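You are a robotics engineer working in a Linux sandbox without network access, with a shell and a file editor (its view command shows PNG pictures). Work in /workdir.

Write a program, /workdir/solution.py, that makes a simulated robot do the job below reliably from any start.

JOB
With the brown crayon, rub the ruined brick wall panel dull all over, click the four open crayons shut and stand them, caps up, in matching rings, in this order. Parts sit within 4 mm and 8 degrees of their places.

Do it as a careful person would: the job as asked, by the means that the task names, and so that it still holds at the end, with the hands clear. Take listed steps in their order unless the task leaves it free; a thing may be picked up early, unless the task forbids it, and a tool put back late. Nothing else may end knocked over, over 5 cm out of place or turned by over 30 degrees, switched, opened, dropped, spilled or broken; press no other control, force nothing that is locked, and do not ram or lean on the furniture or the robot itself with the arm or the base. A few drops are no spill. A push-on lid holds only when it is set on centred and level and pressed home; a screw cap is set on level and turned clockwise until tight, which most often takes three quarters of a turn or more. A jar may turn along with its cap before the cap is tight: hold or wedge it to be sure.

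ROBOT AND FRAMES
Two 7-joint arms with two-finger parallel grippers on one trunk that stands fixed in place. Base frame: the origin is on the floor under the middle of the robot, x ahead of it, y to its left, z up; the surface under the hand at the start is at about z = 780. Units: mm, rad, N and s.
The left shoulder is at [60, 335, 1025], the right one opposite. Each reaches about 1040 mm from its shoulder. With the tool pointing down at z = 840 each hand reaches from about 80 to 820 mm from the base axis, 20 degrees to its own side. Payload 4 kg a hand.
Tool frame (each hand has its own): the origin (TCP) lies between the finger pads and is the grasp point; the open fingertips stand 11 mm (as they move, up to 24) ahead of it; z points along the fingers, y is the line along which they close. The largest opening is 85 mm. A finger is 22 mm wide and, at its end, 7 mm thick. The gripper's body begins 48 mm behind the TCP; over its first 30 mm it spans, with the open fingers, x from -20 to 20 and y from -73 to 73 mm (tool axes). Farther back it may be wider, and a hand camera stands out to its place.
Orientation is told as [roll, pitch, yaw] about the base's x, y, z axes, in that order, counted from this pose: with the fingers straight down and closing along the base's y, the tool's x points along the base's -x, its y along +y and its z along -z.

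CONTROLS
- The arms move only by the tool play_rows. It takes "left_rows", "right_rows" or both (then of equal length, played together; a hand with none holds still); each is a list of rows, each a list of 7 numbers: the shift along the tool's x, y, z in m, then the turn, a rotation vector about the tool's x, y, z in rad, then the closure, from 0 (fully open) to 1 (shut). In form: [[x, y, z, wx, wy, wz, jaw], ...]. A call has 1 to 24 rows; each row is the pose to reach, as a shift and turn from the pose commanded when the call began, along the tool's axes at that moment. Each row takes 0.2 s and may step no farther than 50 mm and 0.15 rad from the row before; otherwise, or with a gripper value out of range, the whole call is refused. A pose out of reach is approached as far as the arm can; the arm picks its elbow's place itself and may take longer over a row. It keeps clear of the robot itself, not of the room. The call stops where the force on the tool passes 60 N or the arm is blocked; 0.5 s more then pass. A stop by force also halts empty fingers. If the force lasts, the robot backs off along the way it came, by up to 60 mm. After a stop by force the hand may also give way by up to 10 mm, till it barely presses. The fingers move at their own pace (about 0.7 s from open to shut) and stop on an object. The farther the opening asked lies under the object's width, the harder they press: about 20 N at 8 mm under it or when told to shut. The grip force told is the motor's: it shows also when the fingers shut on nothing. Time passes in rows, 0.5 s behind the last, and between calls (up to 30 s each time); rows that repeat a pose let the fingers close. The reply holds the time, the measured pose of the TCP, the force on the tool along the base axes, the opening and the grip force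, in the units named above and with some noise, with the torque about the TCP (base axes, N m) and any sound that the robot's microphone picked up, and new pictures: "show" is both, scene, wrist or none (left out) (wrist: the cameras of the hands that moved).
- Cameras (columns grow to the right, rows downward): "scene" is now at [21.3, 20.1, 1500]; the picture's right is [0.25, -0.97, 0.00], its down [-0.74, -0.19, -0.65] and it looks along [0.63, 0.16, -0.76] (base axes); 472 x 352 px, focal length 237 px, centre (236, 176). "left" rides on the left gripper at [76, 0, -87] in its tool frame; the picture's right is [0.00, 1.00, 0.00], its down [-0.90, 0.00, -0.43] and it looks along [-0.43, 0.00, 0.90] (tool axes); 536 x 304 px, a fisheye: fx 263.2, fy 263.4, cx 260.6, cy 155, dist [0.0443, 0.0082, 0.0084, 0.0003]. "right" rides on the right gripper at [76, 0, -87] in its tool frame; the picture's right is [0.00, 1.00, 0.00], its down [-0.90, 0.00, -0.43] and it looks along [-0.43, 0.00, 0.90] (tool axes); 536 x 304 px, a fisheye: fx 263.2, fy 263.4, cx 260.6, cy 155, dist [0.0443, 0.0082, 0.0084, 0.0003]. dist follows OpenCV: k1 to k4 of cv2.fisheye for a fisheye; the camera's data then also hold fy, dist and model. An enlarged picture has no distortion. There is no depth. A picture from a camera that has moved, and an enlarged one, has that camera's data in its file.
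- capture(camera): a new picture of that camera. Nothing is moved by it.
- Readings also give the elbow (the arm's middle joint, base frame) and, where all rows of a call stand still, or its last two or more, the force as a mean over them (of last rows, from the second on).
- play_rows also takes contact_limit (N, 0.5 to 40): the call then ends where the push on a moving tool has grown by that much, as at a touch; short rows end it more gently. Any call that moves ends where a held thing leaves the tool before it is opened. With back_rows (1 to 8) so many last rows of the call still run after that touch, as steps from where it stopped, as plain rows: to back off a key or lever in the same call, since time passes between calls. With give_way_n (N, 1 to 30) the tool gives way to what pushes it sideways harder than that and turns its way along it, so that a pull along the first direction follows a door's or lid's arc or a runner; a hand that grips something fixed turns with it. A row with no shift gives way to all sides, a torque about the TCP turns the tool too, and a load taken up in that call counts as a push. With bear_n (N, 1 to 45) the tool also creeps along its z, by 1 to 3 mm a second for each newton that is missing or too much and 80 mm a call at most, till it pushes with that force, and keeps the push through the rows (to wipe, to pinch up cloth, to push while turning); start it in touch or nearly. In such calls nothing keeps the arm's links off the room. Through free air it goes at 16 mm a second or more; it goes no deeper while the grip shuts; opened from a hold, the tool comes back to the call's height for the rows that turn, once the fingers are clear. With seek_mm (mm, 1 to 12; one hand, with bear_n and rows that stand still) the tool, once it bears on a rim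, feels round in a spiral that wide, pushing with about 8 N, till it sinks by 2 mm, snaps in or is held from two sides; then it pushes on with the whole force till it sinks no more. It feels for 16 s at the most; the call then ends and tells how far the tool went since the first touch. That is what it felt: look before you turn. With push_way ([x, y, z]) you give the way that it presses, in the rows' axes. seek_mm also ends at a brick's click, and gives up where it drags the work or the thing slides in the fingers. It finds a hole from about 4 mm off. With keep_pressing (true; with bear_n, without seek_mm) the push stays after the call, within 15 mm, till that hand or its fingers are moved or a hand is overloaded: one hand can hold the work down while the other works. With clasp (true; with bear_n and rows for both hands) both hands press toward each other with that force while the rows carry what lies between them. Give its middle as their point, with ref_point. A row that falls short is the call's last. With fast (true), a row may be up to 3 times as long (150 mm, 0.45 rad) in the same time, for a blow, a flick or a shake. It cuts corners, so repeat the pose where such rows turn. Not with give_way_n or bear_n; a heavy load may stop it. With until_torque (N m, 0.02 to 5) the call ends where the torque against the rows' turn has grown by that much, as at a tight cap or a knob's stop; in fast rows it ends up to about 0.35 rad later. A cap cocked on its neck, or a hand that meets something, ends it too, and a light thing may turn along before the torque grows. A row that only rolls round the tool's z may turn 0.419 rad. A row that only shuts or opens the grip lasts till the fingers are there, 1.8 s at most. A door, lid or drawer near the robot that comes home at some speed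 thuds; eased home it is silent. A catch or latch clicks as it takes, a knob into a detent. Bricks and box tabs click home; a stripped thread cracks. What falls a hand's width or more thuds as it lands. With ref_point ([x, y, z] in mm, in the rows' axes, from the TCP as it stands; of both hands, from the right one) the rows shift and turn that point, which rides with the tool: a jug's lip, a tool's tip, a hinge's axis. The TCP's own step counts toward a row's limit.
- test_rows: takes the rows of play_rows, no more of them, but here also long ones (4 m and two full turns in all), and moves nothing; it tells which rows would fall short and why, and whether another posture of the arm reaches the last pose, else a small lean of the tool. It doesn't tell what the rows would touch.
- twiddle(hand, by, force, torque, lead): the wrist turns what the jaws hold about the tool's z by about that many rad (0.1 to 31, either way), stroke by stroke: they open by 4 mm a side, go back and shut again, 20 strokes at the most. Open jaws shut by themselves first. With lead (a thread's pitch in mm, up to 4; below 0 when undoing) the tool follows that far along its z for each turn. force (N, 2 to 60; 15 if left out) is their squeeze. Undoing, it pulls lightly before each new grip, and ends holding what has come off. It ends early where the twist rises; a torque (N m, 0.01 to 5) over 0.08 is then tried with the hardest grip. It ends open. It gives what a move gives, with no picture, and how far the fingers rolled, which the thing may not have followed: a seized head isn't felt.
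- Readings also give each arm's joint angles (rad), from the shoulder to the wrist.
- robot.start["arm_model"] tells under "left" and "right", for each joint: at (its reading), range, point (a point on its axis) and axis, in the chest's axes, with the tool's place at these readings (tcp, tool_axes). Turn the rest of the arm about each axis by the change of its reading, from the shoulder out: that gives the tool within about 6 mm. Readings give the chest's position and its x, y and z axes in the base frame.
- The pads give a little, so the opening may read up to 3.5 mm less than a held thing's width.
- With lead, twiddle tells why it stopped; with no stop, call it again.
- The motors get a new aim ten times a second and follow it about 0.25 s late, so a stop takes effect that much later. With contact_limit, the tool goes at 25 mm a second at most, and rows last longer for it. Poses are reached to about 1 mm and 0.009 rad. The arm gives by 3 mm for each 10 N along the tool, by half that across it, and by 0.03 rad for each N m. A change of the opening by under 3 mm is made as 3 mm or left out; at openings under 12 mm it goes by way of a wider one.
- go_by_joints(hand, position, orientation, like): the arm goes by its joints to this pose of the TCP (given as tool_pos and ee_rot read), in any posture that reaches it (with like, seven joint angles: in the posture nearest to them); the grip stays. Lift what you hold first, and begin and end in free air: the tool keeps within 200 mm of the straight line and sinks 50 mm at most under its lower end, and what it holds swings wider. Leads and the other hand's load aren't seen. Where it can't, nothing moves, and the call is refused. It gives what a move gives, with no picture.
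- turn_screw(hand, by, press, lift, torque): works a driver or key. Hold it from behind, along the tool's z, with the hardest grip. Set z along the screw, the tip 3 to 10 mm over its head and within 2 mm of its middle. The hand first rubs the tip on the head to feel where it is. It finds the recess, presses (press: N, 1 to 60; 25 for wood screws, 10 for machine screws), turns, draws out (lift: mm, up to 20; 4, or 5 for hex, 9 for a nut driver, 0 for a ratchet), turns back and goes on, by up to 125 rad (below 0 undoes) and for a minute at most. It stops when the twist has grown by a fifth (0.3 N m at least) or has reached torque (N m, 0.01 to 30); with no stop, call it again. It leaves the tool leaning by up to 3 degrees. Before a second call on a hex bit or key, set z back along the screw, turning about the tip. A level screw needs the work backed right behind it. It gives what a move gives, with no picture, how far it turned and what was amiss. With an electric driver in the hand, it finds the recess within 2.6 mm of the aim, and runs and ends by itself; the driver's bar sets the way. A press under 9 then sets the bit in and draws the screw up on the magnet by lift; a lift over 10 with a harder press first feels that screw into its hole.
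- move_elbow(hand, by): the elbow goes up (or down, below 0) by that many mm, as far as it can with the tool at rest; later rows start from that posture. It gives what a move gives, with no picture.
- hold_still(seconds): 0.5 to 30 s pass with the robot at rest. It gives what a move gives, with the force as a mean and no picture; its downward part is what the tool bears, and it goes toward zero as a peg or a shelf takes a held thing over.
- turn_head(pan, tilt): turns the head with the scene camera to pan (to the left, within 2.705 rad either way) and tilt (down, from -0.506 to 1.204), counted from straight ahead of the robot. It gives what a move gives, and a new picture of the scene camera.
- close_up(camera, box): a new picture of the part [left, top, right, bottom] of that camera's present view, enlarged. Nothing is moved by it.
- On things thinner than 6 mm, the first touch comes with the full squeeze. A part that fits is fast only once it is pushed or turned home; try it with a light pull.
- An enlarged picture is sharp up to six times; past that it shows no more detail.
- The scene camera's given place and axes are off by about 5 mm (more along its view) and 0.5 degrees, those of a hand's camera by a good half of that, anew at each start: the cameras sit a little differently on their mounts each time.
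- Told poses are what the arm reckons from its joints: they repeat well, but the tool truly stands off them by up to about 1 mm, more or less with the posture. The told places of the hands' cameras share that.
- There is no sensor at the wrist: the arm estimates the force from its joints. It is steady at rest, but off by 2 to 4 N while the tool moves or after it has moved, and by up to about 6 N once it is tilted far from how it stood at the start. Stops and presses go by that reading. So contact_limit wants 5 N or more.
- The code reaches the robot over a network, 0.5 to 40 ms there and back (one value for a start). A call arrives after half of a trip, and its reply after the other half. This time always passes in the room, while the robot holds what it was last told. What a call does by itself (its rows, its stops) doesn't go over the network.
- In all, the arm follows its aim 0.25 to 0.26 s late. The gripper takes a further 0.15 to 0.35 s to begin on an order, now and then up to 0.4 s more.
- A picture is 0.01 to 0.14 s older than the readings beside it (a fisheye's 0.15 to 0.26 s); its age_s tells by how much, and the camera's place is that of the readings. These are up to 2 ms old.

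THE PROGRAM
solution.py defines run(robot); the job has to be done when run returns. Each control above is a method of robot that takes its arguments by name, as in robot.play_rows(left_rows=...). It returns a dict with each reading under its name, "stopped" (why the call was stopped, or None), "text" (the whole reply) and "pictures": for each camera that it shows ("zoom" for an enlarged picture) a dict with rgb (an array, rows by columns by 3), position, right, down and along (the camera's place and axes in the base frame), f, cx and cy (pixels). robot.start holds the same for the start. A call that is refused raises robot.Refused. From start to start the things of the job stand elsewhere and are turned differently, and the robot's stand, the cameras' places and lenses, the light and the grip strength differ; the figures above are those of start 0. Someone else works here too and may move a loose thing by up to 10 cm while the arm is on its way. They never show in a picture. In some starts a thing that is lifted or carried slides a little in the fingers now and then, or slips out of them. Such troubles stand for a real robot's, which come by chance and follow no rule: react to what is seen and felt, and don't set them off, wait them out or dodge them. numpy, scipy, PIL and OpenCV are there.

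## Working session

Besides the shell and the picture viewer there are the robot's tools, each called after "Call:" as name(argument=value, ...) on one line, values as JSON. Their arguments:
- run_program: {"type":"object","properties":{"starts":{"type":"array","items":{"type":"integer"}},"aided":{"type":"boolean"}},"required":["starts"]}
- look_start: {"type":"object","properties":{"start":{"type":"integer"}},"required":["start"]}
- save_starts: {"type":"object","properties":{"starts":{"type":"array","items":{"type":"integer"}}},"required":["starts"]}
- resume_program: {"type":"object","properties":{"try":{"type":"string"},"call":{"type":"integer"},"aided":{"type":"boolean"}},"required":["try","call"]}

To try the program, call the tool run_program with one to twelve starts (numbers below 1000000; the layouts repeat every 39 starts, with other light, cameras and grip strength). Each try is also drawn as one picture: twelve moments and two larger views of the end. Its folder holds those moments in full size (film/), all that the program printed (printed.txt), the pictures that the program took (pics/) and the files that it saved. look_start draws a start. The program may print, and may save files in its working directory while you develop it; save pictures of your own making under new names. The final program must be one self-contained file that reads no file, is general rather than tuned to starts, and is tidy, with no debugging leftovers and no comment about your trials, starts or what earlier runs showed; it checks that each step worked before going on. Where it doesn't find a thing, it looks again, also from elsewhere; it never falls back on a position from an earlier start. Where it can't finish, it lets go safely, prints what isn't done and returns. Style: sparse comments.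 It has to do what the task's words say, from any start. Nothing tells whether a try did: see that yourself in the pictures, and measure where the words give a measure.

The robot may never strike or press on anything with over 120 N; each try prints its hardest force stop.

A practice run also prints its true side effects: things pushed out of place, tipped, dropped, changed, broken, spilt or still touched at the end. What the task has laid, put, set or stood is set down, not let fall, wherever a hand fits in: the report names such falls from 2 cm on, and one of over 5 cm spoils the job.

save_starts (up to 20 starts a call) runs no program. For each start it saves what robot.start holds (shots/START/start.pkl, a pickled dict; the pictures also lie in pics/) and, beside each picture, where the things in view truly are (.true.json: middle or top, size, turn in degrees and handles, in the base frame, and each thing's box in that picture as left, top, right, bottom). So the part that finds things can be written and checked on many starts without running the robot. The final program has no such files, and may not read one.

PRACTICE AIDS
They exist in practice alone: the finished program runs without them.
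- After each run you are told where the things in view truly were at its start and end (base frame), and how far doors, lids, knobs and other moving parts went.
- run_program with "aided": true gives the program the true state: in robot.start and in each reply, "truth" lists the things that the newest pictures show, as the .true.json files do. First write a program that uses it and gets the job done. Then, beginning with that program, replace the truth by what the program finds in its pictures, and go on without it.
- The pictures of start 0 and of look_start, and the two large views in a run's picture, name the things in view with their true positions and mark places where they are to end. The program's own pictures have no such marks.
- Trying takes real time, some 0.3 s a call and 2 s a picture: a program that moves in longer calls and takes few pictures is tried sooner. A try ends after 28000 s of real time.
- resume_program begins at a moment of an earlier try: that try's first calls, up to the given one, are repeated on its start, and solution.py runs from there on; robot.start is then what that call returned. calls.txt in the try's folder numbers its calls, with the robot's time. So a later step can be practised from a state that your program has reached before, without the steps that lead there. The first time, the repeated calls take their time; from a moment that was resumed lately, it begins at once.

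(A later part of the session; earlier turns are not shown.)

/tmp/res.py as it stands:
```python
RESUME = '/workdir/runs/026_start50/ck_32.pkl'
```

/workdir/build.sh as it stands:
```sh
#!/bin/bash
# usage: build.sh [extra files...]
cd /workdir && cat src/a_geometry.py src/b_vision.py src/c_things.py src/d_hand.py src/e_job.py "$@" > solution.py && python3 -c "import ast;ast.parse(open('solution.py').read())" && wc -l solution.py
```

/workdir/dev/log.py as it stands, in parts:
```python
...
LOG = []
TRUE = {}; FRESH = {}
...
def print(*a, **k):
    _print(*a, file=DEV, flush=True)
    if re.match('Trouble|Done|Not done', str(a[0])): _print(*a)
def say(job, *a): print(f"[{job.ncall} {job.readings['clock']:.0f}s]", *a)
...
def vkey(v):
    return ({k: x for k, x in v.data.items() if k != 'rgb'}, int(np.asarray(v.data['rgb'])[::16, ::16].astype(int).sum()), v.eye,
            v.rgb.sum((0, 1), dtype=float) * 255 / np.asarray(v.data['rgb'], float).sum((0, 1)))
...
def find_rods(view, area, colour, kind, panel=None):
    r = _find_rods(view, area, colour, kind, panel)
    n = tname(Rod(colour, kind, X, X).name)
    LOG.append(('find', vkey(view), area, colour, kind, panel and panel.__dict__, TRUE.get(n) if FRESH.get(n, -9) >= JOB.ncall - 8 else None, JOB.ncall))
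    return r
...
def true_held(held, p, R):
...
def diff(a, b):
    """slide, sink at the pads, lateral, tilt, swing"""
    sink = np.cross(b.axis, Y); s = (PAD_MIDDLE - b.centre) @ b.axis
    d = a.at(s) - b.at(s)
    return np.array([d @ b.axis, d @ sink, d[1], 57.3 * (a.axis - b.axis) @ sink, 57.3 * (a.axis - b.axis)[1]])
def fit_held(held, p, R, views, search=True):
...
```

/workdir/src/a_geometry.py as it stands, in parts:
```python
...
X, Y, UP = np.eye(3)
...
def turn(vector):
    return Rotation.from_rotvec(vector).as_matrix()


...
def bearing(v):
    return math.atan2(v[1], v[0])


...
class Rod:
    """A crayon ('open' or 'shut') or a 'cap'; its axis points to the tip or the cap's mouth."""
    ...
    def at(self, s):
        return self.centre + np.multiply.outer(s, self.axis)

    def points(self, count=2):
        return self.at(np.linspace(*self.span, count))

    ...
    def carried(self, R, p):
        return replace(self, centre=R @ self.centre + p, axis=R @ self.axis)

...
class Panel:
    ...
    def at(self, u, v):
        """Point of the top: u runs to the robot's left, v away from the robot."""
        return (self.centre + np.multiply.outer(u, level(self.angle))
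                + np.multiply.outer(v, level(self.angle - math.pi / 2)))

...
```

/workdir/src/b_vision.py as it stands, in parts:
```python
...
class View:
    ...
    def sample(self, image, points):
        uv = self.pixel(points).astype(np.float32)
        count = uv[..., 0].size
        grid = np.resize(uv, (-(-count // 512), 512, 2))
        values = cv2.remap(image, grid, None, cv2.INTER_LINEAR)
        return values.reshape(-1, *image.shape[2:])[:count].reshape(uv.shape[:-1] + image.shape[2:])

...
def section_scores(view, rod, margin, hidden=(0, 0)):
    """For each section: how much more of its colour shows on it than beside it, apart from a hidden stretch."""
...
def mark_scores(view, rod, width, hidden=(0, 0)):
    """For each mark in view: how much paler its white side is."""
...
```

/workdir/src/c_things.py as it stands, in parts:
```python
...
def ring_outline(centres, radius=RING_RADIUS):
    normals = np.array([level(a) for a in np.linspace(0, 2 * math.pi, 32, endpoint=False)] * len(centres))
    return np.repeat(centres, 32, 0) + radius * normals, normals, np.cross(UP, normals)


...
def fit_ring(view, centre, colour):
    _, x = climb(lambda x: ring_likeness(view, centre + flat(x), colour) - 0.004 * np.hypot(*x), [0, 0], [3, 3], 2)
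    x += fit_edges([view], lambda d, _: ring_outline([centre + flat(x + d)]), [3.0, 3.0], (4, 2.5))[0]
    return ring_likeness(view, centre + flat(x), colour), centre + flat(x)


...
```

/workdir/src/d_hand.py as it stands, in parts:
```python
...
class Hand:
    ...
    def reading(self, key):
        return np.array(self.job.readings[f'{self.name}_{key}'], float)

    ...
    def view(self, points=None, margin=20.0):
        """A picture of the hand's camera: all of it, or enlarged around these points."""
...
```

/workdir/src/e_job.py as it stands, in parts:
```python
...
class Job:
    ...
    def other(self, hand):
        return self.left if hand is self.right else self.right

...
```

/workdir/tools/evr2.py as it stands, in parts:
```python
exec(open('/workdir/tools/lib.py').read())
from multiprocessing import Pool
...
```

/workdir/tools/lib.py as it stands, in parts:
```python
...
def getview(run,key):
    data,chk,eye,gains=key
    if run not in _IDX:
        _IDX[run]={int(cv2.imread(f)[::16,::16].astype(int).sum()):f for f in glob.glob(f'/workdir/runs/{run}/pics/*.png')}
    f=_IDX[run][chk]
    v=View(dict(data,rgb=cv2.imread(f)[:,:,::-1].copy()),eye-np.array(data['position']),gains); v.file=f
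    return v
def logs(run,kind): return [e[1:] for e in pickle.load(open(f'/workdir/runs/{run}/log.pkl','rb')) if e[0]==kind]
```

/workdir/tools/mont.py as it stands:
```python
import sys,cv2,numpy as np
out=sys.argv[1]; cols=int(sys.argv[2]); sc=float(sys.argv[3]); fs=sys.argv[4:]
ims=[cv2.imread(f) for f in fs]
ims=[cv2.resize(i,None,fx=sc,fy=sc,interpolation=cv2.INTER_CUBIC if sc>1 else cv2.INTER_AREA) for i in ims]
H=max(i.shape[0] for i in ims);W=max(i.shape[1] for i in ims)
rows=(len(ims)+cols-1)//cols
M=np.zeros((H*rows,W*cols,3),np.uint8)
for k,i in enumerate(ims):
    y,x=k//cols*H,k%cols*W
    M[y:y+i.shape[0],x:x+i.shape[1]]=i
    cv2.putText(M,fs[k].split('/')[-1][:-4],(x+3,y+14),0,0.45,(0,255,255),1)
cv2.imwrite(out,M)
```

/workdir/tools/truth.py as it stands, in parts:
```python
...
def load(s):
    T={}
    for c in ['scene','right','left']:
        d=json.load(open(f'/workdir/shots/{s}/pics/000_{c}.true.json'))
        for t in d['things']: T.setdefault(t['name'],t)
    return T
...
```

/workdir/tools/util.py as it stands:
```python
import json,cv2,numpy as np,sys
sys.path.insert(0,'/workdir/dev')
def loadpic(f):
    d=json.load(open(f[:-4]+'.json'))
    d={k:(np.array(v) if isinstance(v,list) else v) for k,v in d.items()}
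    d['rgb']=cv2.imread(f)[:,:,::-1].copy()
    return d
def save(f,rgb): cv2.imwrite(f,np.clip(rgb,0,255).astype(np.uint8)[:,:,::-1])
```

```bash
cd /workdir; sed -n 1,40p runs/033_start131/dev.txt | cut -c1-230; python3 tools/mont.py view/a.png 4 0.9 runs/033_start130/pics/{123_right,124_zoom,131_zoom,144_zoom,195_zoom,207_zoom,215_zoom,284_zoom}.png
```

```text
picks {13, 22}
[3 8s] calib left [ 0.3  1.8 -0. ] q [-0.1  0.4 -0.9  2.2  0.5  0.8  1.9]
[9 20s] calib right [-2.8  1.7 -1.6] q [-0.1  0.4 -0.9  2.2  0.4  0.8  1.9]
[17 35s] note stand  [711.2 195.3 834. ]  err [1.2 0.3]
[18 35s] note panel  [715.4 -44.9 793. ] 75.8 err [1.4 0.1]
[19 35s] note brown crayon open [ 581.6 -104.8  793.5] 51 err [-2.6 -0.8  0.5] axerr [ 0.  -0.2 -0. ]
[20 35s] note green crayon open [550.5 164.8 793.5] -89 err [-0.5 -0.2  0.5] axerr [-0.5  0.   0. ]
[21 35s] note red crayon open [606.  165.2 793.5] -90 err [-1.   0.2  0.5] axerr [-0. -0. -0.]
[22 35s] note green cap cap [566.8  39.5 793.5] -90 err [-1.7 -0.5  0.5] tilt 90/90 yaw 90.0
[23 35s] note red cap cap [680.8  90.  793.5] -90 err [-0.7 -0.   0.5] tilt 90/90 yaw 90.0
[28 72s] note yellow crayon open [ 827.8 -169.   793.5] -90 err [-2.3 -1.8  0.5] tilt 90/90 yaw 0.0
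[29 72s] note brown cap cap [ 681.5 -190.2  806. ] UP err [-0.6 -1.4  0. ] tilt 0/0 yaw -90.0
[30 72s] note yellow cap cap [ 751.8 -159.8  793.5] -91 err [-1.2 -1.3  0.5] tilt 90/90 yaw 90.0
[30 72s] == rub right
[36 89s] look right brown crayon True sc 0.92 [ 580.6 -103.7  793.5] 51 err [0.5 1.  1.2] axerr [-0.1 -0.1 -0.1]
[40 96s]   feel right True short [-0.1  0.2  8.2] z 811.1 F [2.  3.4 0.9] [1.7 4.1 2.4] 
[43 100s] took right brown crayon roll 0.0 gap 14.5 20.7 [-19.3  -0.    7.3] [7.1 0.  7.1] q [-0.4  0.9 -0.8  2.  -0.2 -0.2  1.1]
[48 110s] look left panel True sc 0.75 [713.4 -40.2 793. ] 75.8 err [-0.6  4.8]
[51 117s]   feel left True short [-0.5 -0.5  9.5] z 816.8 F [-0.2  2.  -2.1] [ 0.6  3.3 -0.6] 
[53 119s] stays True [715.  -39.9 793. ] 75.8 err [1.  6.1]
[54 119s]   tight right None 0.8 0.7
[59 128s] idle 0.8500000000000001
[59 128s]   q [-0.1  1.3 -0.7  0.8 -0.1  1.1  1.6] [ 0.3  0.7 -0.   1.8  1.1 -0.2  2.3]
[62 129s]    held brown crayon n2 sc 0.58 prior-true [-1.2 -0.8 -0.4  2.  -0.2] fit-true [-0.6 -1.5 -0.6  0.5 -0.2] 28.0
[64 134s]   feel right True short [ 0.1 -0.2 25.5] z 856.5 F [2.2 2.9 0.3] [0.8 2.6 1.2] 
Trouble: the crayon gave way on the panel.
[68 150s] == let_go 
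[68 150s]   bear 816.6/15 856.0/4 856.1/4 855.5/5 848.6/4
[70 152s] == lay right
[75 166s]    held brown crayon n1 sc 0.97 prior-true [-1.4  0.3 -0.3 21.6 -0.7] fit-true [-1.2 -0.4 -0.2 15.9 -1.2] 28.0
[77 169s]   feel right True short [ 0.3 -0.3 14.5] z 807.3 F [ 3.  -1.7  0.5] [ 2.8 -1.9  3.2] 
[81 175s] == rub right
[86 180s] look right brown crayon True sc 0.90 [ 367.4 -130.8  787.5] 179 err [ 0.   0.2 -0.7] axerr [-0.  0. -0.]
[90 187s]   feel right True short [0.3 0.  7.3] z 804.2 F [ 2.9 -2.3  0.8] [ 1.8 -2.2  3.8] 
[93 191s] took right brown crayon roll 0.0 gap 14.5 21.0 [-18.4   0.    7.1] [ 7.1 -0.   7.1] q [-0.1  1.2 -0.9  1.4  0.3  1.5  2.3]
[98 203s] look left panel False sc 0.87 [727.7 -44.9 793. ] 87.1 err [-1.3  1.1]
[102 207s] look left panel True sc 0.67 [727.2 -44.9 793. ] 87.2 err [-1.8  1.1]
[105 214s]   feel left True short [0.3 0.2 9.2] z 816.5 F [ 0.9  1.5 -2.3] [-0.7  4.7 -1.4] 
[107 216s] stays True [728.1 -42.4 793. ] 87.0 err [-0.9  3.6]
[113 225s] idle 0.775
```

View /workdir/view/a.png

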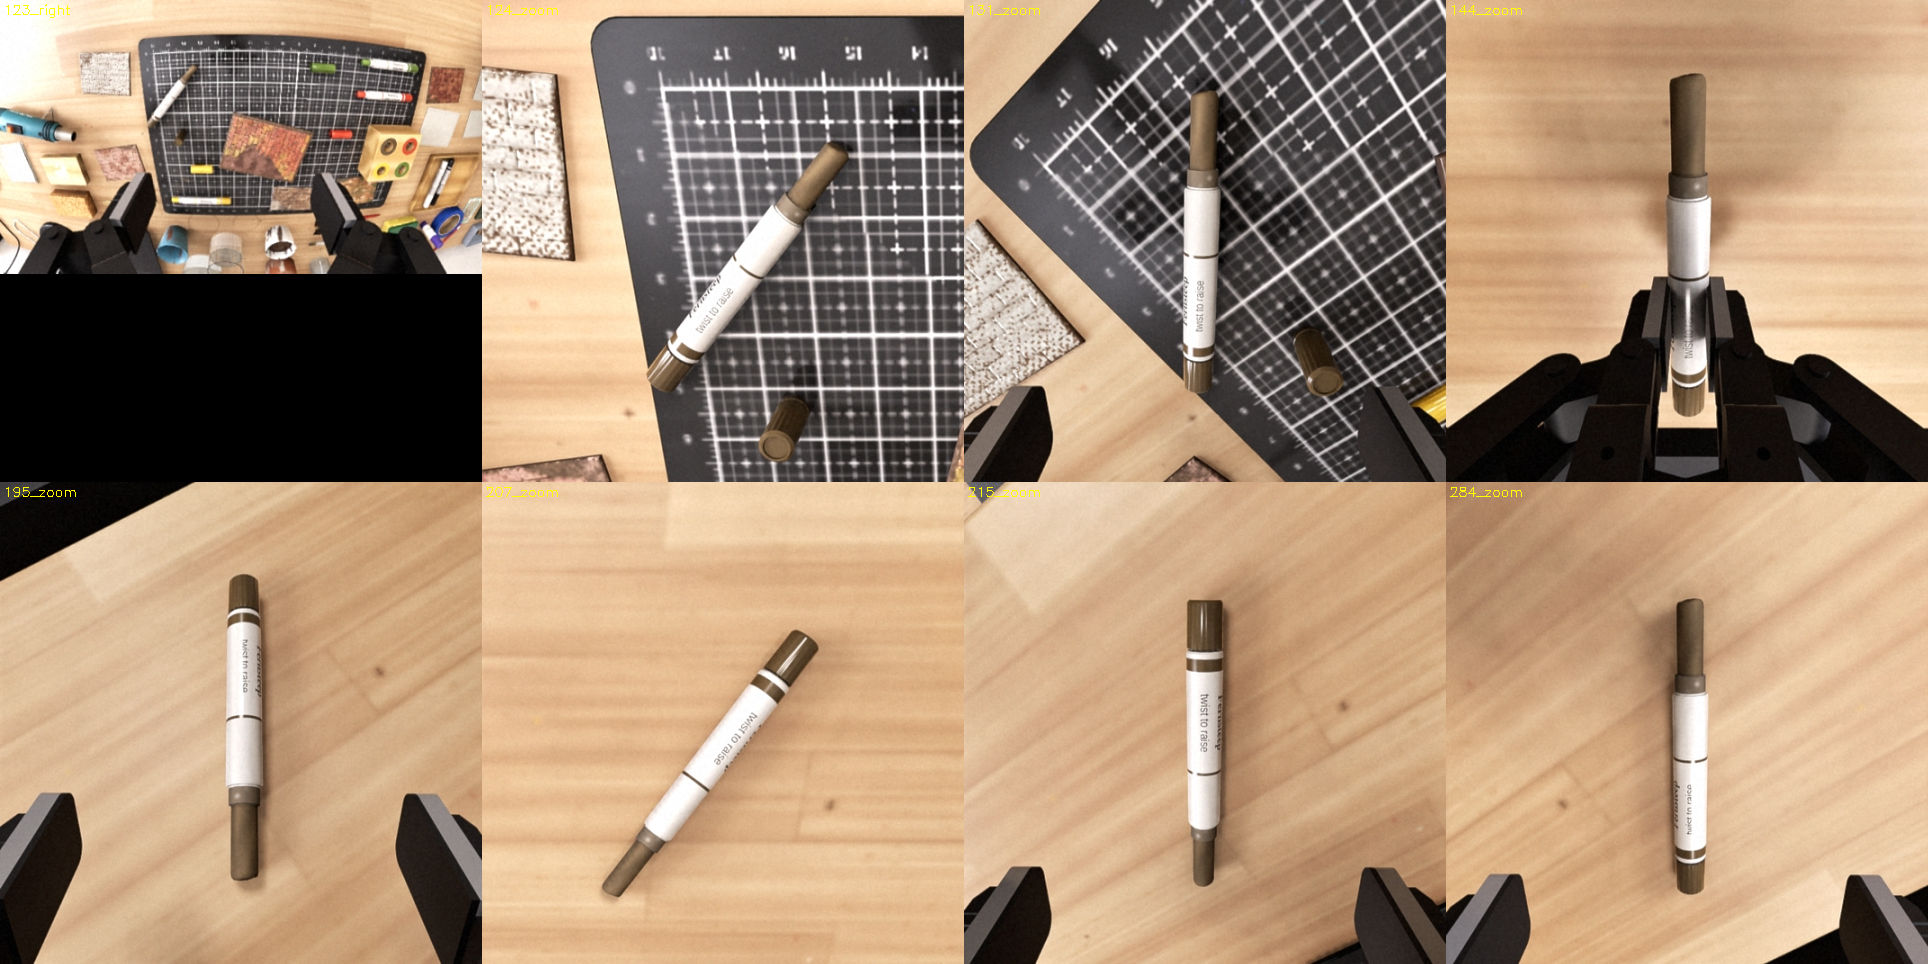

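```bash
cd /workdir; cat > tools/t130.py <<'E'
import sys
exec(open('/workdir/tools/lib.py').read())
run='033_start130'
for key,area,colour,kind,panel,T,n in logs(run,'find'):
    if colour!='brown' or kind=='cap' or not T: continue
    v=getview(run,key)
    if 'zoom' not in v.file: continue
    r=find_rods(v,area,colour,kind,panel and Panel(**panel))
    r.sort(key=lambda t:-t[0])
    print(n,v.file[-12:],'gains',key[3],[(round(s,2),round(math.degrees(bearing(x.axis)))) for s,x in r[:3]])
    if r:
        rod=r[0][1]
        for rod in (rod,replace(rod,axis=-rod.axis,centre=rod.centre+9.5*rod.axis)):
            print('   ',[(t,round(s,2)) for t,s in section_scores(v,rod,1.5)],np.round(mark_scores(v,rod,2),2))
        rod=r[0][1]
        hsv=cv2.cvtColor(cv2.GaussianBlur(v.rgb,(0,0),0.6),cv2.COLOR_RGB2HSV)
        print('   hsv',[v.sample(hsv,rod.at(np.linspace(a,b,8))+5*UP).mean(0) for a,b in((-58,-46),(-20,25),(46,58))])
E
python3 tools/t130.py
```

```text
19 025_zoom.png gains [0.97 1.02 1.02] [(np.float64(0.7), -132), (np.float64(0.36), 106), (np.float64(0.25), 23)]
    [('brown', np.float32(0.66)), ('white', np.float32(0.79)), ('brown', np.float32(0.84))] [1.   0.14 0.79 1.  ]
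    [('brown', np.float32(0.07)), ('white', np.float32(0.7)), ('brown', np.float32(0.28))] [-0.04  0.01 -0.02 -0.  ]
   hsv [array([36.44,  0.19,  0.36], dtype=float32), array([144.37,   0.04,   0.76], dtype=float32), array([34.27,  0.36,  0.39], dtype=float32)]
45 062_zoom.png gains [0.97 1.01 1.02] [(np.float64(0.83), 51), (np.float64(0.27), 26), (np.float64(0.21), -148)]
    [('brown', np.float32(0.78)), ('white', np.float32(0.94)), ('brown', np.float32(1.0))] [1.   1.   1.   0.76]
    [('brown', np.float32(0.67)), ('white', np.float32(0.79)), ('brown', np.float32(0.07))] [-0.07  0.03 -0.12 -0.09]
   hsv [array([34.43,  0.36,  0.45], dtype=float32), array([131.71,   0.03,   0.89], dtype=float32), array([34.28,  0.38,  0.42], dtype=float32)]
49 067_zoom.png gains [0.97 1.01 1.02] [(np.float64(0.82), 51), (np.float64(0.27), 26), (np.float64(0.19), -153)]
    [('brown', np.float32(0.76)), ('white', np.float32(0.94)), ('brown', np.float32(1.0))] [1.  1.  1.  0.8]
    [('brown', np.float32(0.7)), ('white', np.float32(0.8)), ('brown', np.float32(0.11))] [-0.01  0.03  0.01 -0.09]
   hsv [array([33.91,  0.35,  0.46], dtype=float32), array([148.16,   0.03,   0.93], dtype=float32), array([34.63,  0.38,  0.43], dtype=float32)]
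70 091_zoom.png gains [0.97 1.01 1.02] [(np.float64(0.89), -180), (np.float64(0.14), -4), (np.float64(0.14), -34)]
    [('brown', np.float32(0.89)), ('white', np.float32(0.88)), ('brown', np.float32(0.98))] [1. 1. 1. 1.]
    [('brown', np.float32(0.5)), ('white', np.float32(0.77)), ('brown', np.float32(-0.25))] [-0.    0.04  0.02 -0.05]
   hsv [array([34.83,  0.38,  0.38], dtype=float32), array([163.25,   0.04,   0.98], dtype=float32), array([34.8 ,  0.37,  0.44], dtype=float32)]
98 124_zoom.png gains [0.97 1.01 1.02] [(np.float64(0.61), -40), (np.float64(0.45), 168), (np.float64(0.32), -75)]
    [('brown', np.float32(0.63)), ('white', np.float32(0.66)), ('brown', np.float32(0.51))] [0.8  0.02 0.73 1.  ]
    [('brown', np.float32(0.27)), ('white', np.float32(0.56)), ('brown', np.float32(0.38))] [-0.05  0.07  0.36 -0.01]
   hsv [array([35.24,  0.38,  0.49], dtype=float32), array([93.78,  0.06,  0.9 ], dtype=float32), array([33.64,  0.45,  0.33], dtype=float32)]
104 131_zoom.png gains [0.97 1.01 1.02] [(np.float64(0.57), -40), (np.float64(0.4), 171), (np.float64(0.26), -168)]
    [('brown', np.float32(0.64)), ('white', np.float32(0.9)), ('brown', np.float32(0.86))] [ 1.   -0.02 -0.02  1.  ]
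    [('brown', np.float32(0.09)), ('white', np.float32(0.72)), ('brown', np.float32(0.1))] [-0.35 -0.02  0.08 -0.01]
   hsv [array([34.11,  0.3 ,  0.55], dtype=float32), array([113.11,   0.03,   0.82], dtype=float32), array([32.47,  0.35,  0.31], dtype=float32)]
162 195_zoom.png gains [0.97 1.01 1.02] [(np.float64(0.41), 147), (np.float64(0.14), 113), (np.float64(0.13), 98)]
    [('brown', np.float32(0.77)), ('white', np.float32(0.78)), ('brown', np.float32(0.22))] [ 1.   -0.1   0.01  1.  ]
    [('brown', np.float32(0.08)), ('white', np.float32(0.6)), ('brown', np.float32(-0.58))] [-0.83 -0.01  0.05  0.01]
   hsv [array([34.19,  0.38,  0.33], dtype=float32), array([101.52,   0.04,   0.75], dtype=float32), array([34.58,  0.43,  0.44], dtype=float32)]
168 202_zoom.png gains [0.97 1.02 1.02] [(np.float64(0.43), -32), (np.float64(0.32), -37), (np.float64(0.12), 112)]
    [('brown', np.float32(0.32)), ('white', np.float32(0.68)), ('brown', np.float32(0.39))] [1. 1. 1. 1.]
    [('brown', np.float32(0.71)), ('white', np.float32(0.57)), ('brown', np.float32(-0.25))] [ 0.03  0.05  0.1  -0.13]
   hsv [array([37.62,  0.19,  0.51], dtype=float32), array([104.95,   0.02,   0.76], dtype=float32), array([33.27,  0.48,  0.27], dtype=float32)]
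173 207_zoom.png gains [0.97 1.01 1.02] [(np.float64(0.89), -34), (0.0, 144), (0.0, 144)]
    [('brown', np.float32(0.94)), ('white', np.float32(0.92)), ('brown', np.float32(0.9))] [1. 1. 1. 1.]
    [('brown', np.float32(0.58)), ('white', np.float32(0.79)), ('brown', np.float32(0.0))] [-0.04 -0.05  0.05  0.01]
   hsv [array([34.38,  0.36,  0.42], dtype=float32), array([181.45,   0.04,   0.98], dtype=float32), array([35.02,  0.38,  0.45], dtype=float32)]
180 215_zoom.png gains [0.97 1.01 1.02] [(np.float64(0.54), -34), (np.float64(0.5), -33), (0.0, 140)]
    [('brown', np.float32(0.62)), ('white', np.float32(0.7)), ('brown', np.float32(0.14))] [1. 1. 1. 1.]
    [('brown', np.float32(0.58)), ('white', np.float32(0.61)), ('brown', np.float32(-0.25))] [-0.09  0.01 -0.01  0.1 ]
   hsv [array([34.23,  0.37,  0.39], dtype=float32), array([92.21,  0.02,  0.81], dtype=float32), array([34.66,  0.46,  0.27], dtype=float32)]
185 220_zoom.png gains [0.97 1.01 1.02] [(np.float64(0.87), -34), (0.0, 136), (0.0, 148)]
    [('brown', np.float32(0.93)), ('white', np.float32(0.94)), ('brown', np.float32(0.88))] [1. 1. 1. 1.]
    [('brown', np.float32(0.6)), ('white', np.float32(0.8)), ('brown', np.float32(-0.04))] [-0.03 -0.03  0.19  0.  ]
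   hsv [array([34.17,  0.42,  0.37], dtype=float32), array([169.57,   0.04,   0.96], dtype=float32), array([35.39,  0.38,  0.45], dtype=float32)]
213 252_zoom.png gains [0.97 1.01 1.02] [(np.float64(0.62), 148), (0.0, -36)]
    [('brown', np.float32(0.82)), ('white', np.float32(0.62)), ('brown', np.float32(0.47))] [ 0.55 -0.01  1.    1.  ]
    [('brown', np.float32(-0.06)), ('white', np.float32(0.51)), ('brown', np.float32(-0.11))] [ 0.07 -0.05  0.35 -0.01]
   hsv [array([34.52,  0.36,  0.51], dtype=float32), array([172.87,   0.06,   0.98], dtype=float32), array([33.94,  0.45,  0.43], dtype=float32)]
242 284_zoom.png gains [0.97 1.01 1.02] [(np.float64(0.4), 147), (np.float64(0.17), 171), (np.float64(0.1), -96)]
    [('brown', np.float32(0.66)), ('white', np.float32(0.74)), ('brown', np.float32(0.17))] [ 1.   -0.01  0.02  1.  ]
    [('brown', np.float32(0.01)), ('white', np.float32(0.58)), ('brown', np.float32(-0.62))] [-1.   -0.06  0.03  0.03]
   hsv [array([33.35,  0.4 ,  0.27], dtype=float32), array([105.22,   0.02,   0.84], dtype=float32), array([35.13,  0.4 ,  0.5 ], dtype=float32)]
```

```bash
cd /workdir; ls -t tools | head -40; cat tools/evr2.py; ls runs | sed 's/_start.*//' | uniq -c | tail -15
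```

```text
t130.py
evr2.py
evr.py
tcal2.py
tcal.py
tpan.py
tring.py
pv6.py
pv4.py
pv3.py
pv2.py
bear.py
pv5.py
pv5b.py
t52.py
evh.py
ovl.py
res.sh
ed.py
t1.py
t2.py
pv.py
lib.py
ev5.py
ev4.py
ev3.py
ev2.py
ev1.py
col.py
kin.py
pdiff.py
util.py
mont.py
rel.py
truth.py
exec(open('/workdir/tools/lib.py').read())
from multiprocessing import Pool
def one(run):
    out=[]; last=None
    L=pickle.load(open(f'/workdir/runs/{run}/log.pkl','rb'))
    for a,b in zip(L,L[1:]):
        if a[0]=='ring' and len(a[1])==2 and b[0]=='held' and b[6] and a[4] and b[7]==a[5]:
            _,keys,centre,colour,T,n=a; _,h,p,R,_,search,true,_=b
            rings=[np.array(T['centre'])+35.36*level(math.radians(T['yaw']+45+90*k)) for k in range(4)]
            tr=min(rings,key=lambda r:apart(r[:2],centre[:2])); tk=Rod(**true).carried(R,p).at(KNOB_END)
            views=[getview(run,k) for k in keys]
            sc,pts=zip(*(fit_ring(v,centre,colour) for v in views)); z=[v.eye[2] for v in views]; ring=cross_sights(views,pts); s=min(sc); dz=np.array([v.eye[2] for v in views])-z
            prior=Rod(**h) if search else last
            hs,held=fit_held(prior,p,R,views,search)
            hs2,held2=fit_held(prior,p,R,views,True) if not search else (hs,held)
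            last=held
            res=[]
            for q,H in ((hs,held),(hs2,held2)):
                k=H.carried(R,p); res+=[s,q,*((k.at(KNOB_END)-ring)-(tk-tr))[:2],57.3*angle_between(H.axis,true['axis'])]
            out.append((run,n,colour,search,*res,*dz))
    return out
runs=sorted(d.split('/')[-1] for d in glob.glob('/workdir/runs/030_*')+glob.glob('/workdir/runs/026_*') if '104' not in d)
with Pool(2) as P: out=sum(P.map(one,runs),[])
A=np.array([o[4:] for o in out]); S=np.array([o[3] for o in out])
for name,m in (('search',S),('refine',~S)):
  for k in (0,5): print(name,k,m.sum(),'min ring',A[m,k].min().round(2),'min held',A[m,k+1].min().round(2),'mean',A[m,k+2:k+4].mean(0),'sd',A[m,k+2:k+4].std(0),'max',np.hypot(*A[m,k+2:k+4].T).max().round(1),'ang',A[m,k+4].mean().round(1),A[m,k+4].max().round(1))
print('dz',A[:,10:].mean(0),A[:,10:].std(0))
for o in out:
    if max(np.hypot(*o[6:8]),np.hypot(*o[11:13]))>2.3 or min(o[4],o[9],o[5],o[10])<0.6: print(*o[:4],np.round(o[4:],1))
      1 019
      1 020
      1 021
      1 022
      1 023
      4 024
      1 025
      8 026
      1 027
      1 028
      1 029
     12 030
      4 031
     12 032
     12 033
```

```bash
cd /workdir; cat tools/ev5.py; cat tools/evh.py; sed -n 250,272p runs/033_start123/dev.txt | cut -c1-200
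```

```text
import sys,pickle,time
sys.path[:0]=['/workdir/tools','/workdir/dev']
exec(''.join(open('/workdir/src/'+f).read() for f in ('a_geometry.py','b_vision.py','c_things.py')))
from base import from_rpy
from util import save
np.set_printoptions(precision=2,suppress=True,linewidth=170)
tiles=[]
for s in (0,2,5,17,20,23,33):
    D=pickle.load(open(f'/workdir/runs/015_start{s}/data.pkl','rb'))
    sh={};T={};G={}
    for d in D:
        T.update({t['name']:t for t in d['truth']})
        if d['tag']=='survey': G[d['hand']]=white_gains(View(d['pic']))
    row=[]
    for d in D:
        R=from_rpy(d['rpy']);h=d['hand'];n=d['tag']
        if n=='fingers_zoom':
            sh[h],q=finger_shift(View(d['pic']),d['pos'],R,d['gap'])
        if n in ('brown crayon','yellow crayon cap','yellow crayon','brown crayon cap'):
            v=View(d['pic'],R@sh[h],G[h])
            c=n.split()[0]
            im=cv2.resize(v.rgb,(220,220),interpolation=cv2.INTER_AREA)
            row.append(im)
            if n!='brown crayon cap' and n!='yellow crayon': row.append(cv2.resize(np.dstack([v.tint(c),v.tint(c),np.maximum(v.tint(c),v.tint('white'))]),(220,220),interpolation=cv2.INTER_AREA))
    tiles.append(np.hstack(row)); print(s,G['right'])
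save('/tmp/m.png',np.vstack(tiles)*255)
exec(open('/workdir/tools/lib.py').read())
from multiprocessing import Pool
cv2.setNumThreads(1)
RUNS=sys.argv[2:] or ['024_start41','024_start45','024_start46','025_start41']
NP=int(sys.argv[1])
def job(a):
    run,i=a; h,p,R,vs,search,T,n=logs(run,'held')[i]
    vv=[getview(run,k) for k in vs]; held=Rod(**h); true=Rod(**T)
    rng=np.random.default_rng(i); out=[]
    s=KNOB_END if held.kind=='shut' else 20 if held.kind=='cap' else 56
    pin=(PAD_MIDDLE-true.centre)@true.axis; sink=np.cross(true.axis,Y)
    if held.kind=='cap': true=replace(true,axis=unit(true.axis*[1,0,1]))
    for k in range(NP):
        x=rng.uniform(-1,1,3)*[8,4,0.2]*(1 if k else 0)
        ax=turn(x[2]*Y)@held.axis
        pr=replace(held,axis=ax,centre=held.at(pin)+x[1]*sink+(x[0]-pin)*ax)
        sc,new=fit_held(pr,p,R,vv,True)
        d=new.at(s)-true.at(s)
        out.append((sc,d@true.axis,d@sink,d[1],57.3*(new.axis-true.axis)@sink))
    return run,n,held.name,held.kind,np.array(out)
todo=[(r,i) for r in RUNS for i,e in enumerate(logs(r,'held')) if len(e[3])==2 and e[5] and e[4]]
t0=time.time()
with Pool(2) as P: res=P.map(job,todo,1)
bad=0;tot=0
for run,n,name,kind,o in res:
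    med=np.median(o,0); dev=np.hypot(o[:,2]-med[2],o[:,3]-med[3]); err=np.hypot(o[:,2],o[:,3])
    bad+=(err>2.6).sum(); tot+=len(o)
    if dev.max()>1 or err.max()>2.6 or o[:,0].min()<.4: print(run[4:],n,name,kind,'med',med,'sink',o[:,2],'tilt',o[:,4].round(0),'minsc',o[:,0].min().round(2))
print(len(res),'bad',bad,'of',tot,time.time()-t0)
[757 1381s] joints left [0.6 0.4 0.3 1.9 0.9 0.3 1.9] -> [-0.1  0.1 -0.1  1.7  0.   1.4  2.2]
[757 1381s] == stand_up yellow
[762 1386s] look left yellow crayon True sc 0.82 [360.9 300.3 787.5] 45 err [-0.2 -0.5 -1. ] axerr [-0.1  0.5 -0.1]
[766 1393s]   feel left True short [ 0.1 -0.   7.5] z 804.4 F [1.3 2.  2. ] [0.7 1.6 2.4] 
[769 1397s] took left yellow crayon roll 0.0 gap 14.5 39.0 [ 3.5 -0.  28.9] [-7.1 -0.  -7.1] q [-0.4  0.8 -0.2  1.7 -0.3  1.3  2.8]
[773 1402s]   q [-0.4  0.8 -0.2  1.7 -0.3  1.3  2.8] [ 0.3  1.   0.1  0.5 -0.5  1.4  3. ]
   ring yellow n1 [736.8 170.8] d [-0.1  0.8] err [1.8 0.8] dz [0.]
Trouble: the yellow ring is not where it was.
[778 1409s] == let_go 
[780 1411s] == lay left
[786 1426s]    held yellow crayon n1 sc 0.85 prior-true [ 0.5  0.4  0.1 -0.1  0.4] fit-true [ 0.8 -0.4  0.  -1.   0.2] 
[788 1428s]   feel left True short [ 0.8 -0.6 13.1] z 805.5 F [1.8 1.5 2.7] [1.  1.1 3.5] 
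[792 1433s] == stand_up yellow
[800 1444s] note stand  [712.2 195.1 834. ]  err [2.2 0.1]
[805 1450s] look left yellow crayon True sc 0.83 [360.4 299.  787.5] 46 err [ 0.2 -0.3 -0.6] axerr [-0.1  0.3 -0.1]
[810 1459s]   feel left True short [-0.  -0.1  7.5] z 804.4 F [1.3 1.4 1. ] [0.8 1.3 2.2] 
[813 1462s] took left yellow crayon roll 0.0 gap 14.5 38.8 [ 3.1  0.  28.7] [-7.1 -0.  -7. ] q [-0.4  0.8 -0.1  1.7 -0.3  1.3  2.8]
[817 1468s]   q [-0.4  0.8 -0.1  1.7 -0.3  1.3  2.8] [ 0.2  1.  -0.1  0.5 -0.3  1.4  2.9]
   ring yellow n1 [737.1 171. ] d [-0.1  0.8] err [2.1 1. ] dz [0.]
   ring yellow n2 [737.  170.1] d [-0.1 -0.8] err [2.  0.1] dz [-0.8 -0.6]
[822 1474s]    held yellow crayon n2 sc 0.80 prior-true [ 0.4 -0.4 -0.1  0.   0.7] fit-true [-0.6 -1.7  0.   0.2  0.3] 
Trouble: the yellow ring is not where it was.
[826 1478s] == let_go 
```

```bash
cd /workdir; cat > tools/t123.py <<'E'
exec(open('/workdir/tools/lib.py').read())
run='033_start123'
fs=[]
for keys,centre,colour,T,n in logs(run,'ring'):
    if colour!='yellow': continue
    vs=[getview(run,k) for k in keys]
    o=[]
    for v in vs:
        s,p=fit_ring(v,centre,colour)
        on,off=(ring_outline([p],r)[0] for r in (13.5,21.0))
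        hsv=cv2.cvtColor(cv2.GaussianBlur(v.rgb,(0,0),0.6),cv2.COLOR_RGB2HSV)
        o.append((v.file[-12:-9],round(float(s),2),np.median(v.sample(hsv,on),0),np.median(v.sample(hsv,off),0)))
    print(n,*o)
for h,p,R,vs,search,T,n in logs(run,'held'):
    if h['colour']=='yellow' and h['kind']=='cap': print(n,[getview(run,k).file[-12:] for k in vs], vs[0][3])
E
python3 tools/t123.py
```

```text
774 ('835', 0.94, array([47.22,  0.73,  0.48], dtype=float32), array([39.91,  0.45,  0.46], dtype=float32))
778 ('838', 0.95, array([41.01,  0.77,  0.56], dtype=float32), array([34.83,  0.53,  0.52], dtype=float32)) ('839', 0.45, array([41.  ,  0.83,  0.32], dtype=float32), array([34.22,  0.55,  0.3 ], dtype=float32))
818 ('879', 0.94, array([47.07,  0.74,  0.45], dtype=float32), array([39.68,  0.45,  0.43], dtype=float32))
822 ('883', 0.96, array([41.11,  0.77,  0.58], dtype=float32), array([34.63,  0.53,  0.54], dtype=float32)) ('884', 0.8, array([41.03,  0.8 ,  0.38], dtype=float32), array([34.52,  0.54,  0.36], dtype=float32))
826 ('887', 0.86, array([40.5 ,  0.78,  0.52], dtype=float32), array([34.03,  0.55,  0.48], dtype=float32)) ('888', 0.4, array([40.69,  0.83,  0.33], dtype=float32), array([34.21,  0.55,  0.33], dtype=float32))
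865 ('927', 0.95, array([47.14,  0.72,  0.53], dtype=float32), array([40.38,  0.44,  0.51], dtype=float32))
869 ('930', 0.95, array([41.07,  0.77,  0.56], dtype=float32), array([34.63,  0.53,  0.53], dtype=float32)) ('931', 0.8, array([40.86,  0.8 ,  0.38], dtype=float32), array([34.25,  0.54,  0.36], dtype=float32))
874 ('935', 0.84, array([40.6 ,  0.77,  0.6 ], dtype=float32), array([34.49,  0.54,  0.55], dtype=float32)) ('936', 0.49, array([40.4 ,  0.82,  0.35], dtype=float32), array([34.75,  0.54,  0.35], dtype=float32))
913 ('976', 0.94, array([47.1 ,  0.73,  0.45], dtype=float32), array([39.88,  0.44,  0.43], dtype=float32))
917 ('979', 0.96, array([40.92,  0.77,  0.57], dtype=float32), array([34.45,  0.53,  0.55], dtype=float32)) ('980', 0.69, array([40.84,  0.8 ,  0.36], dtype=float32), array([34.42,  0.54,  0.33], dtype=float32))
922 ('984', 0.84, array([40.54,  0.78,  0.54], dtype=float32), array([34.25,  0.55,  0.5 ], dtype=float32)) ('985', 0.48, array([40.84,  0.82,  0.35], dtype=float32), array([35.17,  0.55,  0.35], dtype=float32))
961 ('025', 0.95, array([47.09,  0.73,  0.47], dtype=float32), array([40.36,  0.44,  0.45], dtype=float32))
965 ('028', 0.95, array([40.96,  0.77,  0.55], dtype=float32), array([34.62,  0.52,  0.52], dtype=float32)) ('029', 0.57, array([40.8 ,  0.8 ,  0.34], dtype=float32), array([34.44,  0.53,  0.33], dtype=float32))
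970 ('033', 0.83, array([40.55,  0.79,  0.49], dtype=float32), array([34.29,  0.55,  0.46], dtype=float32)) ('034', 0.59, array([40.92,  0.81,  0.36], dtype=float32), array([34.98,  0.55,  0.36], dtype=float32))
426 ['478_zoom.png'] [0.97 1.   1.02]
462 ['515_zoom.png'] [0.97 1.   1.02]
479 ['532_zoom.png'] [0.97 1.   1.02]
517 ['572_zoom.png'] [0.97 1.   1.02]
521 ['576_zoom.png', '575_zoom.png'] [0.97 1.   1.02]
526 ['581_zoom.png', '580_zoom.png'] [0.97 1.   1.02]
529 ['584_zoom.png', '583_zoom.png'] [0.97 1.   1.02]
```

```bash
cd /workdir; python3 tools/mont.py view/a.png 4 0.8 runs/033_start123/pics/{835,838,839,888,478,515,583,584}_zoom.png
```

```text
(no output)
```

View /workdir/view/a.png

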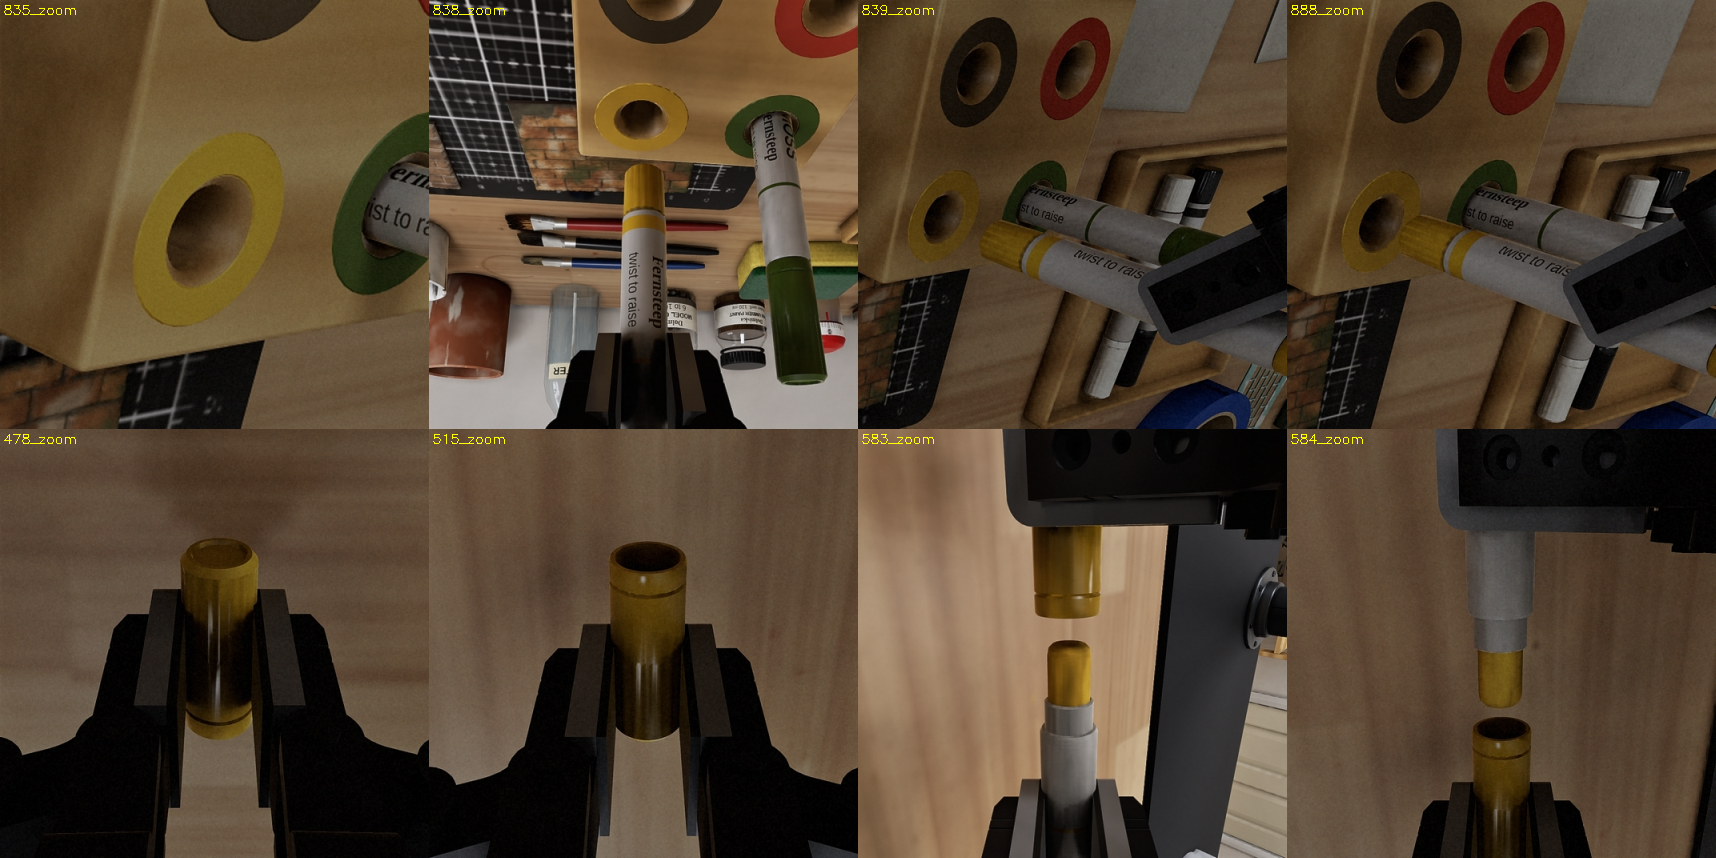

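```bash
cd /workdir; cp -r src bak/src_0910; cat > tools/evall.py <<'E'
import sys,pickle,glob,time,os
SRC=sys.argv[1]; TAG=sys.argv[2]; KINDS=sys.argv[3].split(','); PAT=sys.argv[4:]
exec(open('/workdir/tools/lib.py').read().replace("'/workdir/src/'",repr(SRC+'/')))
from multiprocessing import Pool
cv2.setNumThreads(1)
def one(run):
    out={}
    for i,e in enumerate(pickle.load(open(f'/workdir/runs/{run}/log.pkl','rb'))):
        if e[0] not in KINDS: continue
        try:
            if e[0]=='find':
                _,key,area,colour,kind,panel,T,n=e
                v=getview(run,key)
                if 'zoom' not in v.file and 'wide' not in KINDS: continue
                r=sorted(find_rods(v,area,colour,kind,panel and Panel(**panel)),key=lambda t:-t[0])
                out[run,i]=('find',n,v.file,colour,kind,T and (T['centre'],T['tilt'],T['yaw']),[(float(s),x.centre,x.axis) for s,x in r[:6]],area)
            if e[0]=='held':
                _,h,p,R,vs,search,T,n=e
                vv=[getview(run,k) for k in vs]
                s,x=fit_held(Rod(**h),p,R,vv,search)
                out[run,i]=('held',n,[v.file for v in vv],h['colour'],h['kind'],T and (T['centre'],T['axis']),(float(s),x.centre,x.axis))
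            if e[0]=='ring':
                _,keys,centre,colour,T,n=e
                vv=[getview(run,k) for k in keys]
                out[run,i]=('ring',n,[v.file for v in vv],colour,[fit_ring(v,centre,colour) for v in vv])
        except KeyError: pass
    return out
runs=sorted(d.split('/')[-2] for p in PAT for d in glob.glob(f'/workdir/runs/{p}*/log.pkl'))
t0=time.time(); res={}
with Pool(2) as P:
    for o in P.imap_unordered(one,runs): res.update(o)
pickle.dump(res,open(f'/tmp/ev_{TAG}.pkl','wb')); print(len(res),time.time()-t0)
E
OMP_NUM_THREADS=1 timeout 570 python3 tools/evall.py /workdir/bak/src_0910 old find,held,ring 033 032
```

```text
(no output)
```

```bash
cd /workdir; (OMP_NUM_THREADS=1 nohup python3 tools/evall.py /workdir/bak/src_0910 old find,held,ring 033 032 > /tmp/ev_old.txt 2>&1 &) ; cat tools/res.sh; cat dev/rubonly.py; grep -h -E "stays|look (left|right) panel" runs/033_*/dev.txt runs/032_*/dev.txt | sed -E 's/.*(stays|look [a-z]+).*err \[(.*)\]/\1 \2/' | awk '{k=($1=="look")?$1" "$2:$1; x=($1=="look")?$3:$2; y=($1=="look")?$4:$3; n[k]++; if (x*x+y*y>9) {b[k]++; s[k]=s[k]" ("x","y")"}} END {for (k in n) print k, n[k], b[k], s[k]}'
```

```text
#!/bin/bash
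# usage: res.sh run call [extra]
echo "RESUME = '/workdir/runs/$1/ck_$2.pkl'" > /tmp/res.py; r=$1; shift; shift
/workdir/build.sh dev/log.py /tmp/res.py "$@"
def tweak(job):
    def stop(self, colour): raise SystemExit('rub only')
    Job.cap = stop
look left 27 9  (0.6,3.5) (0.7,3.4) (1.1,5.2) (1.7,2.7) (-0.6,4.8) (0.8,4.6) (1.8,4.) (0.3,3.1) (0.9,3.)
stays 186 30  (0.6,4.2) (2.,6.4) (1.6,3.5) (1.5,3.8) (1.3,5.3) (2.,3.) (0.8,4.) (1.,6.1) (-0.9,3.6) (1.3,3.2) (-1.6,2.7) (-1.7,2.9) (-1.6,3.1) (1.4,4.6) (1.,4.6) (1.2,3.1) (0.9,4.7) (0.9,2.9) (0.5,4.1) (1.5,4.3) (0.8,3.7) (2.,5.1) (0.4,3.) (0.8,3.7) (3.,6.1) (2.6,4.9) (2.3,3.2) (2.2,3.1) (1.7,2.5) (1.7,2.7)
look right 25  
```

```bash
cd /workdir; ls runs/033_start131/*.pkl; sed -n 25,36p runs/033_start131/calls.txt | cut -c1-150; cat > /tmp/x.py <<'E'

def tweak(job):
    def stop(self, *a): raise SystemExit('enough')
    Job.let_go = stop
    _bear = Hand.bear
    n = Counter()
    def bear(self, poses, force, **k):
        if k: return _bear(self, poses, force, **k)
        r = _bear(self, poses, force)
        self.view()
        P = TRUE['ruined brick wall panel']; C = TRUE['brown crayon']
        t = true_held(self.held, *self.pose)
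        tip = t.carried(self.rot, self.pos).points()[1]
        loc = turn(-math.radians(P['yaw']) * UP) @ (tip - P['centre'])
        say(job, 'lane', self.pos, self.reading('ft_force'), 'FL', job.other(self).reading('ft_force'), 'panel', P['centre'], P['yaw'], 'tip', loc, 'held', diff(self.held, t))
        n['n'] += 1
        if n['n'] > 6: raise SystemExit('enough')
        return r
    Hand.bear = bear
    _cw = Job.check_wax
    def cw(self, hand, p, R):
        _cw(self, hand, p, R)
        vs = [h.view() for h in self.hands]
        LOG.append(('panel', [vkey(v) for v in vs], self.places['panel'].__dict__, TRUE['ruined brick wall panel']))
    Job.check_wax = cw
E
tools/res.sh 033_start131 30 /tmp/x.py
```

```text
runs/033_start131/ck_191.pkl
runs/033_start131/ck_299.pkl
runs/033_start131/ck_30.pkl
runs/033_start131/ck_375.pkl
runs/033_start131/ck_447.pkl
runs/033_start131/ck_519.pkl
runs/033_start131/ck_588.pkl
runs/033_start131/ck_671.pkl
runs/033_start131/ck_780.pkl
runs/033_start131/ck_81.pkl
runs/033_start131/ck_818.pkl
runs/033_start131/ck_855.pkl
runs/033_start131/ck_899.pkl
runs/033_start131/log.pkl
25 71.0 s play_rows
26 71.9 s play_rows
27 71.9 s capture
28 75.2 s close_up
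29 78.9 s close_up
30 80.6 s close_up
31 80.9 s test_rows
32 80.9 s test_rows
33 86.3 s play_rows
34 87.8 s play_rows
35 88.8 s play_rows
36 88.8 s close_up
1764 solution.py
```

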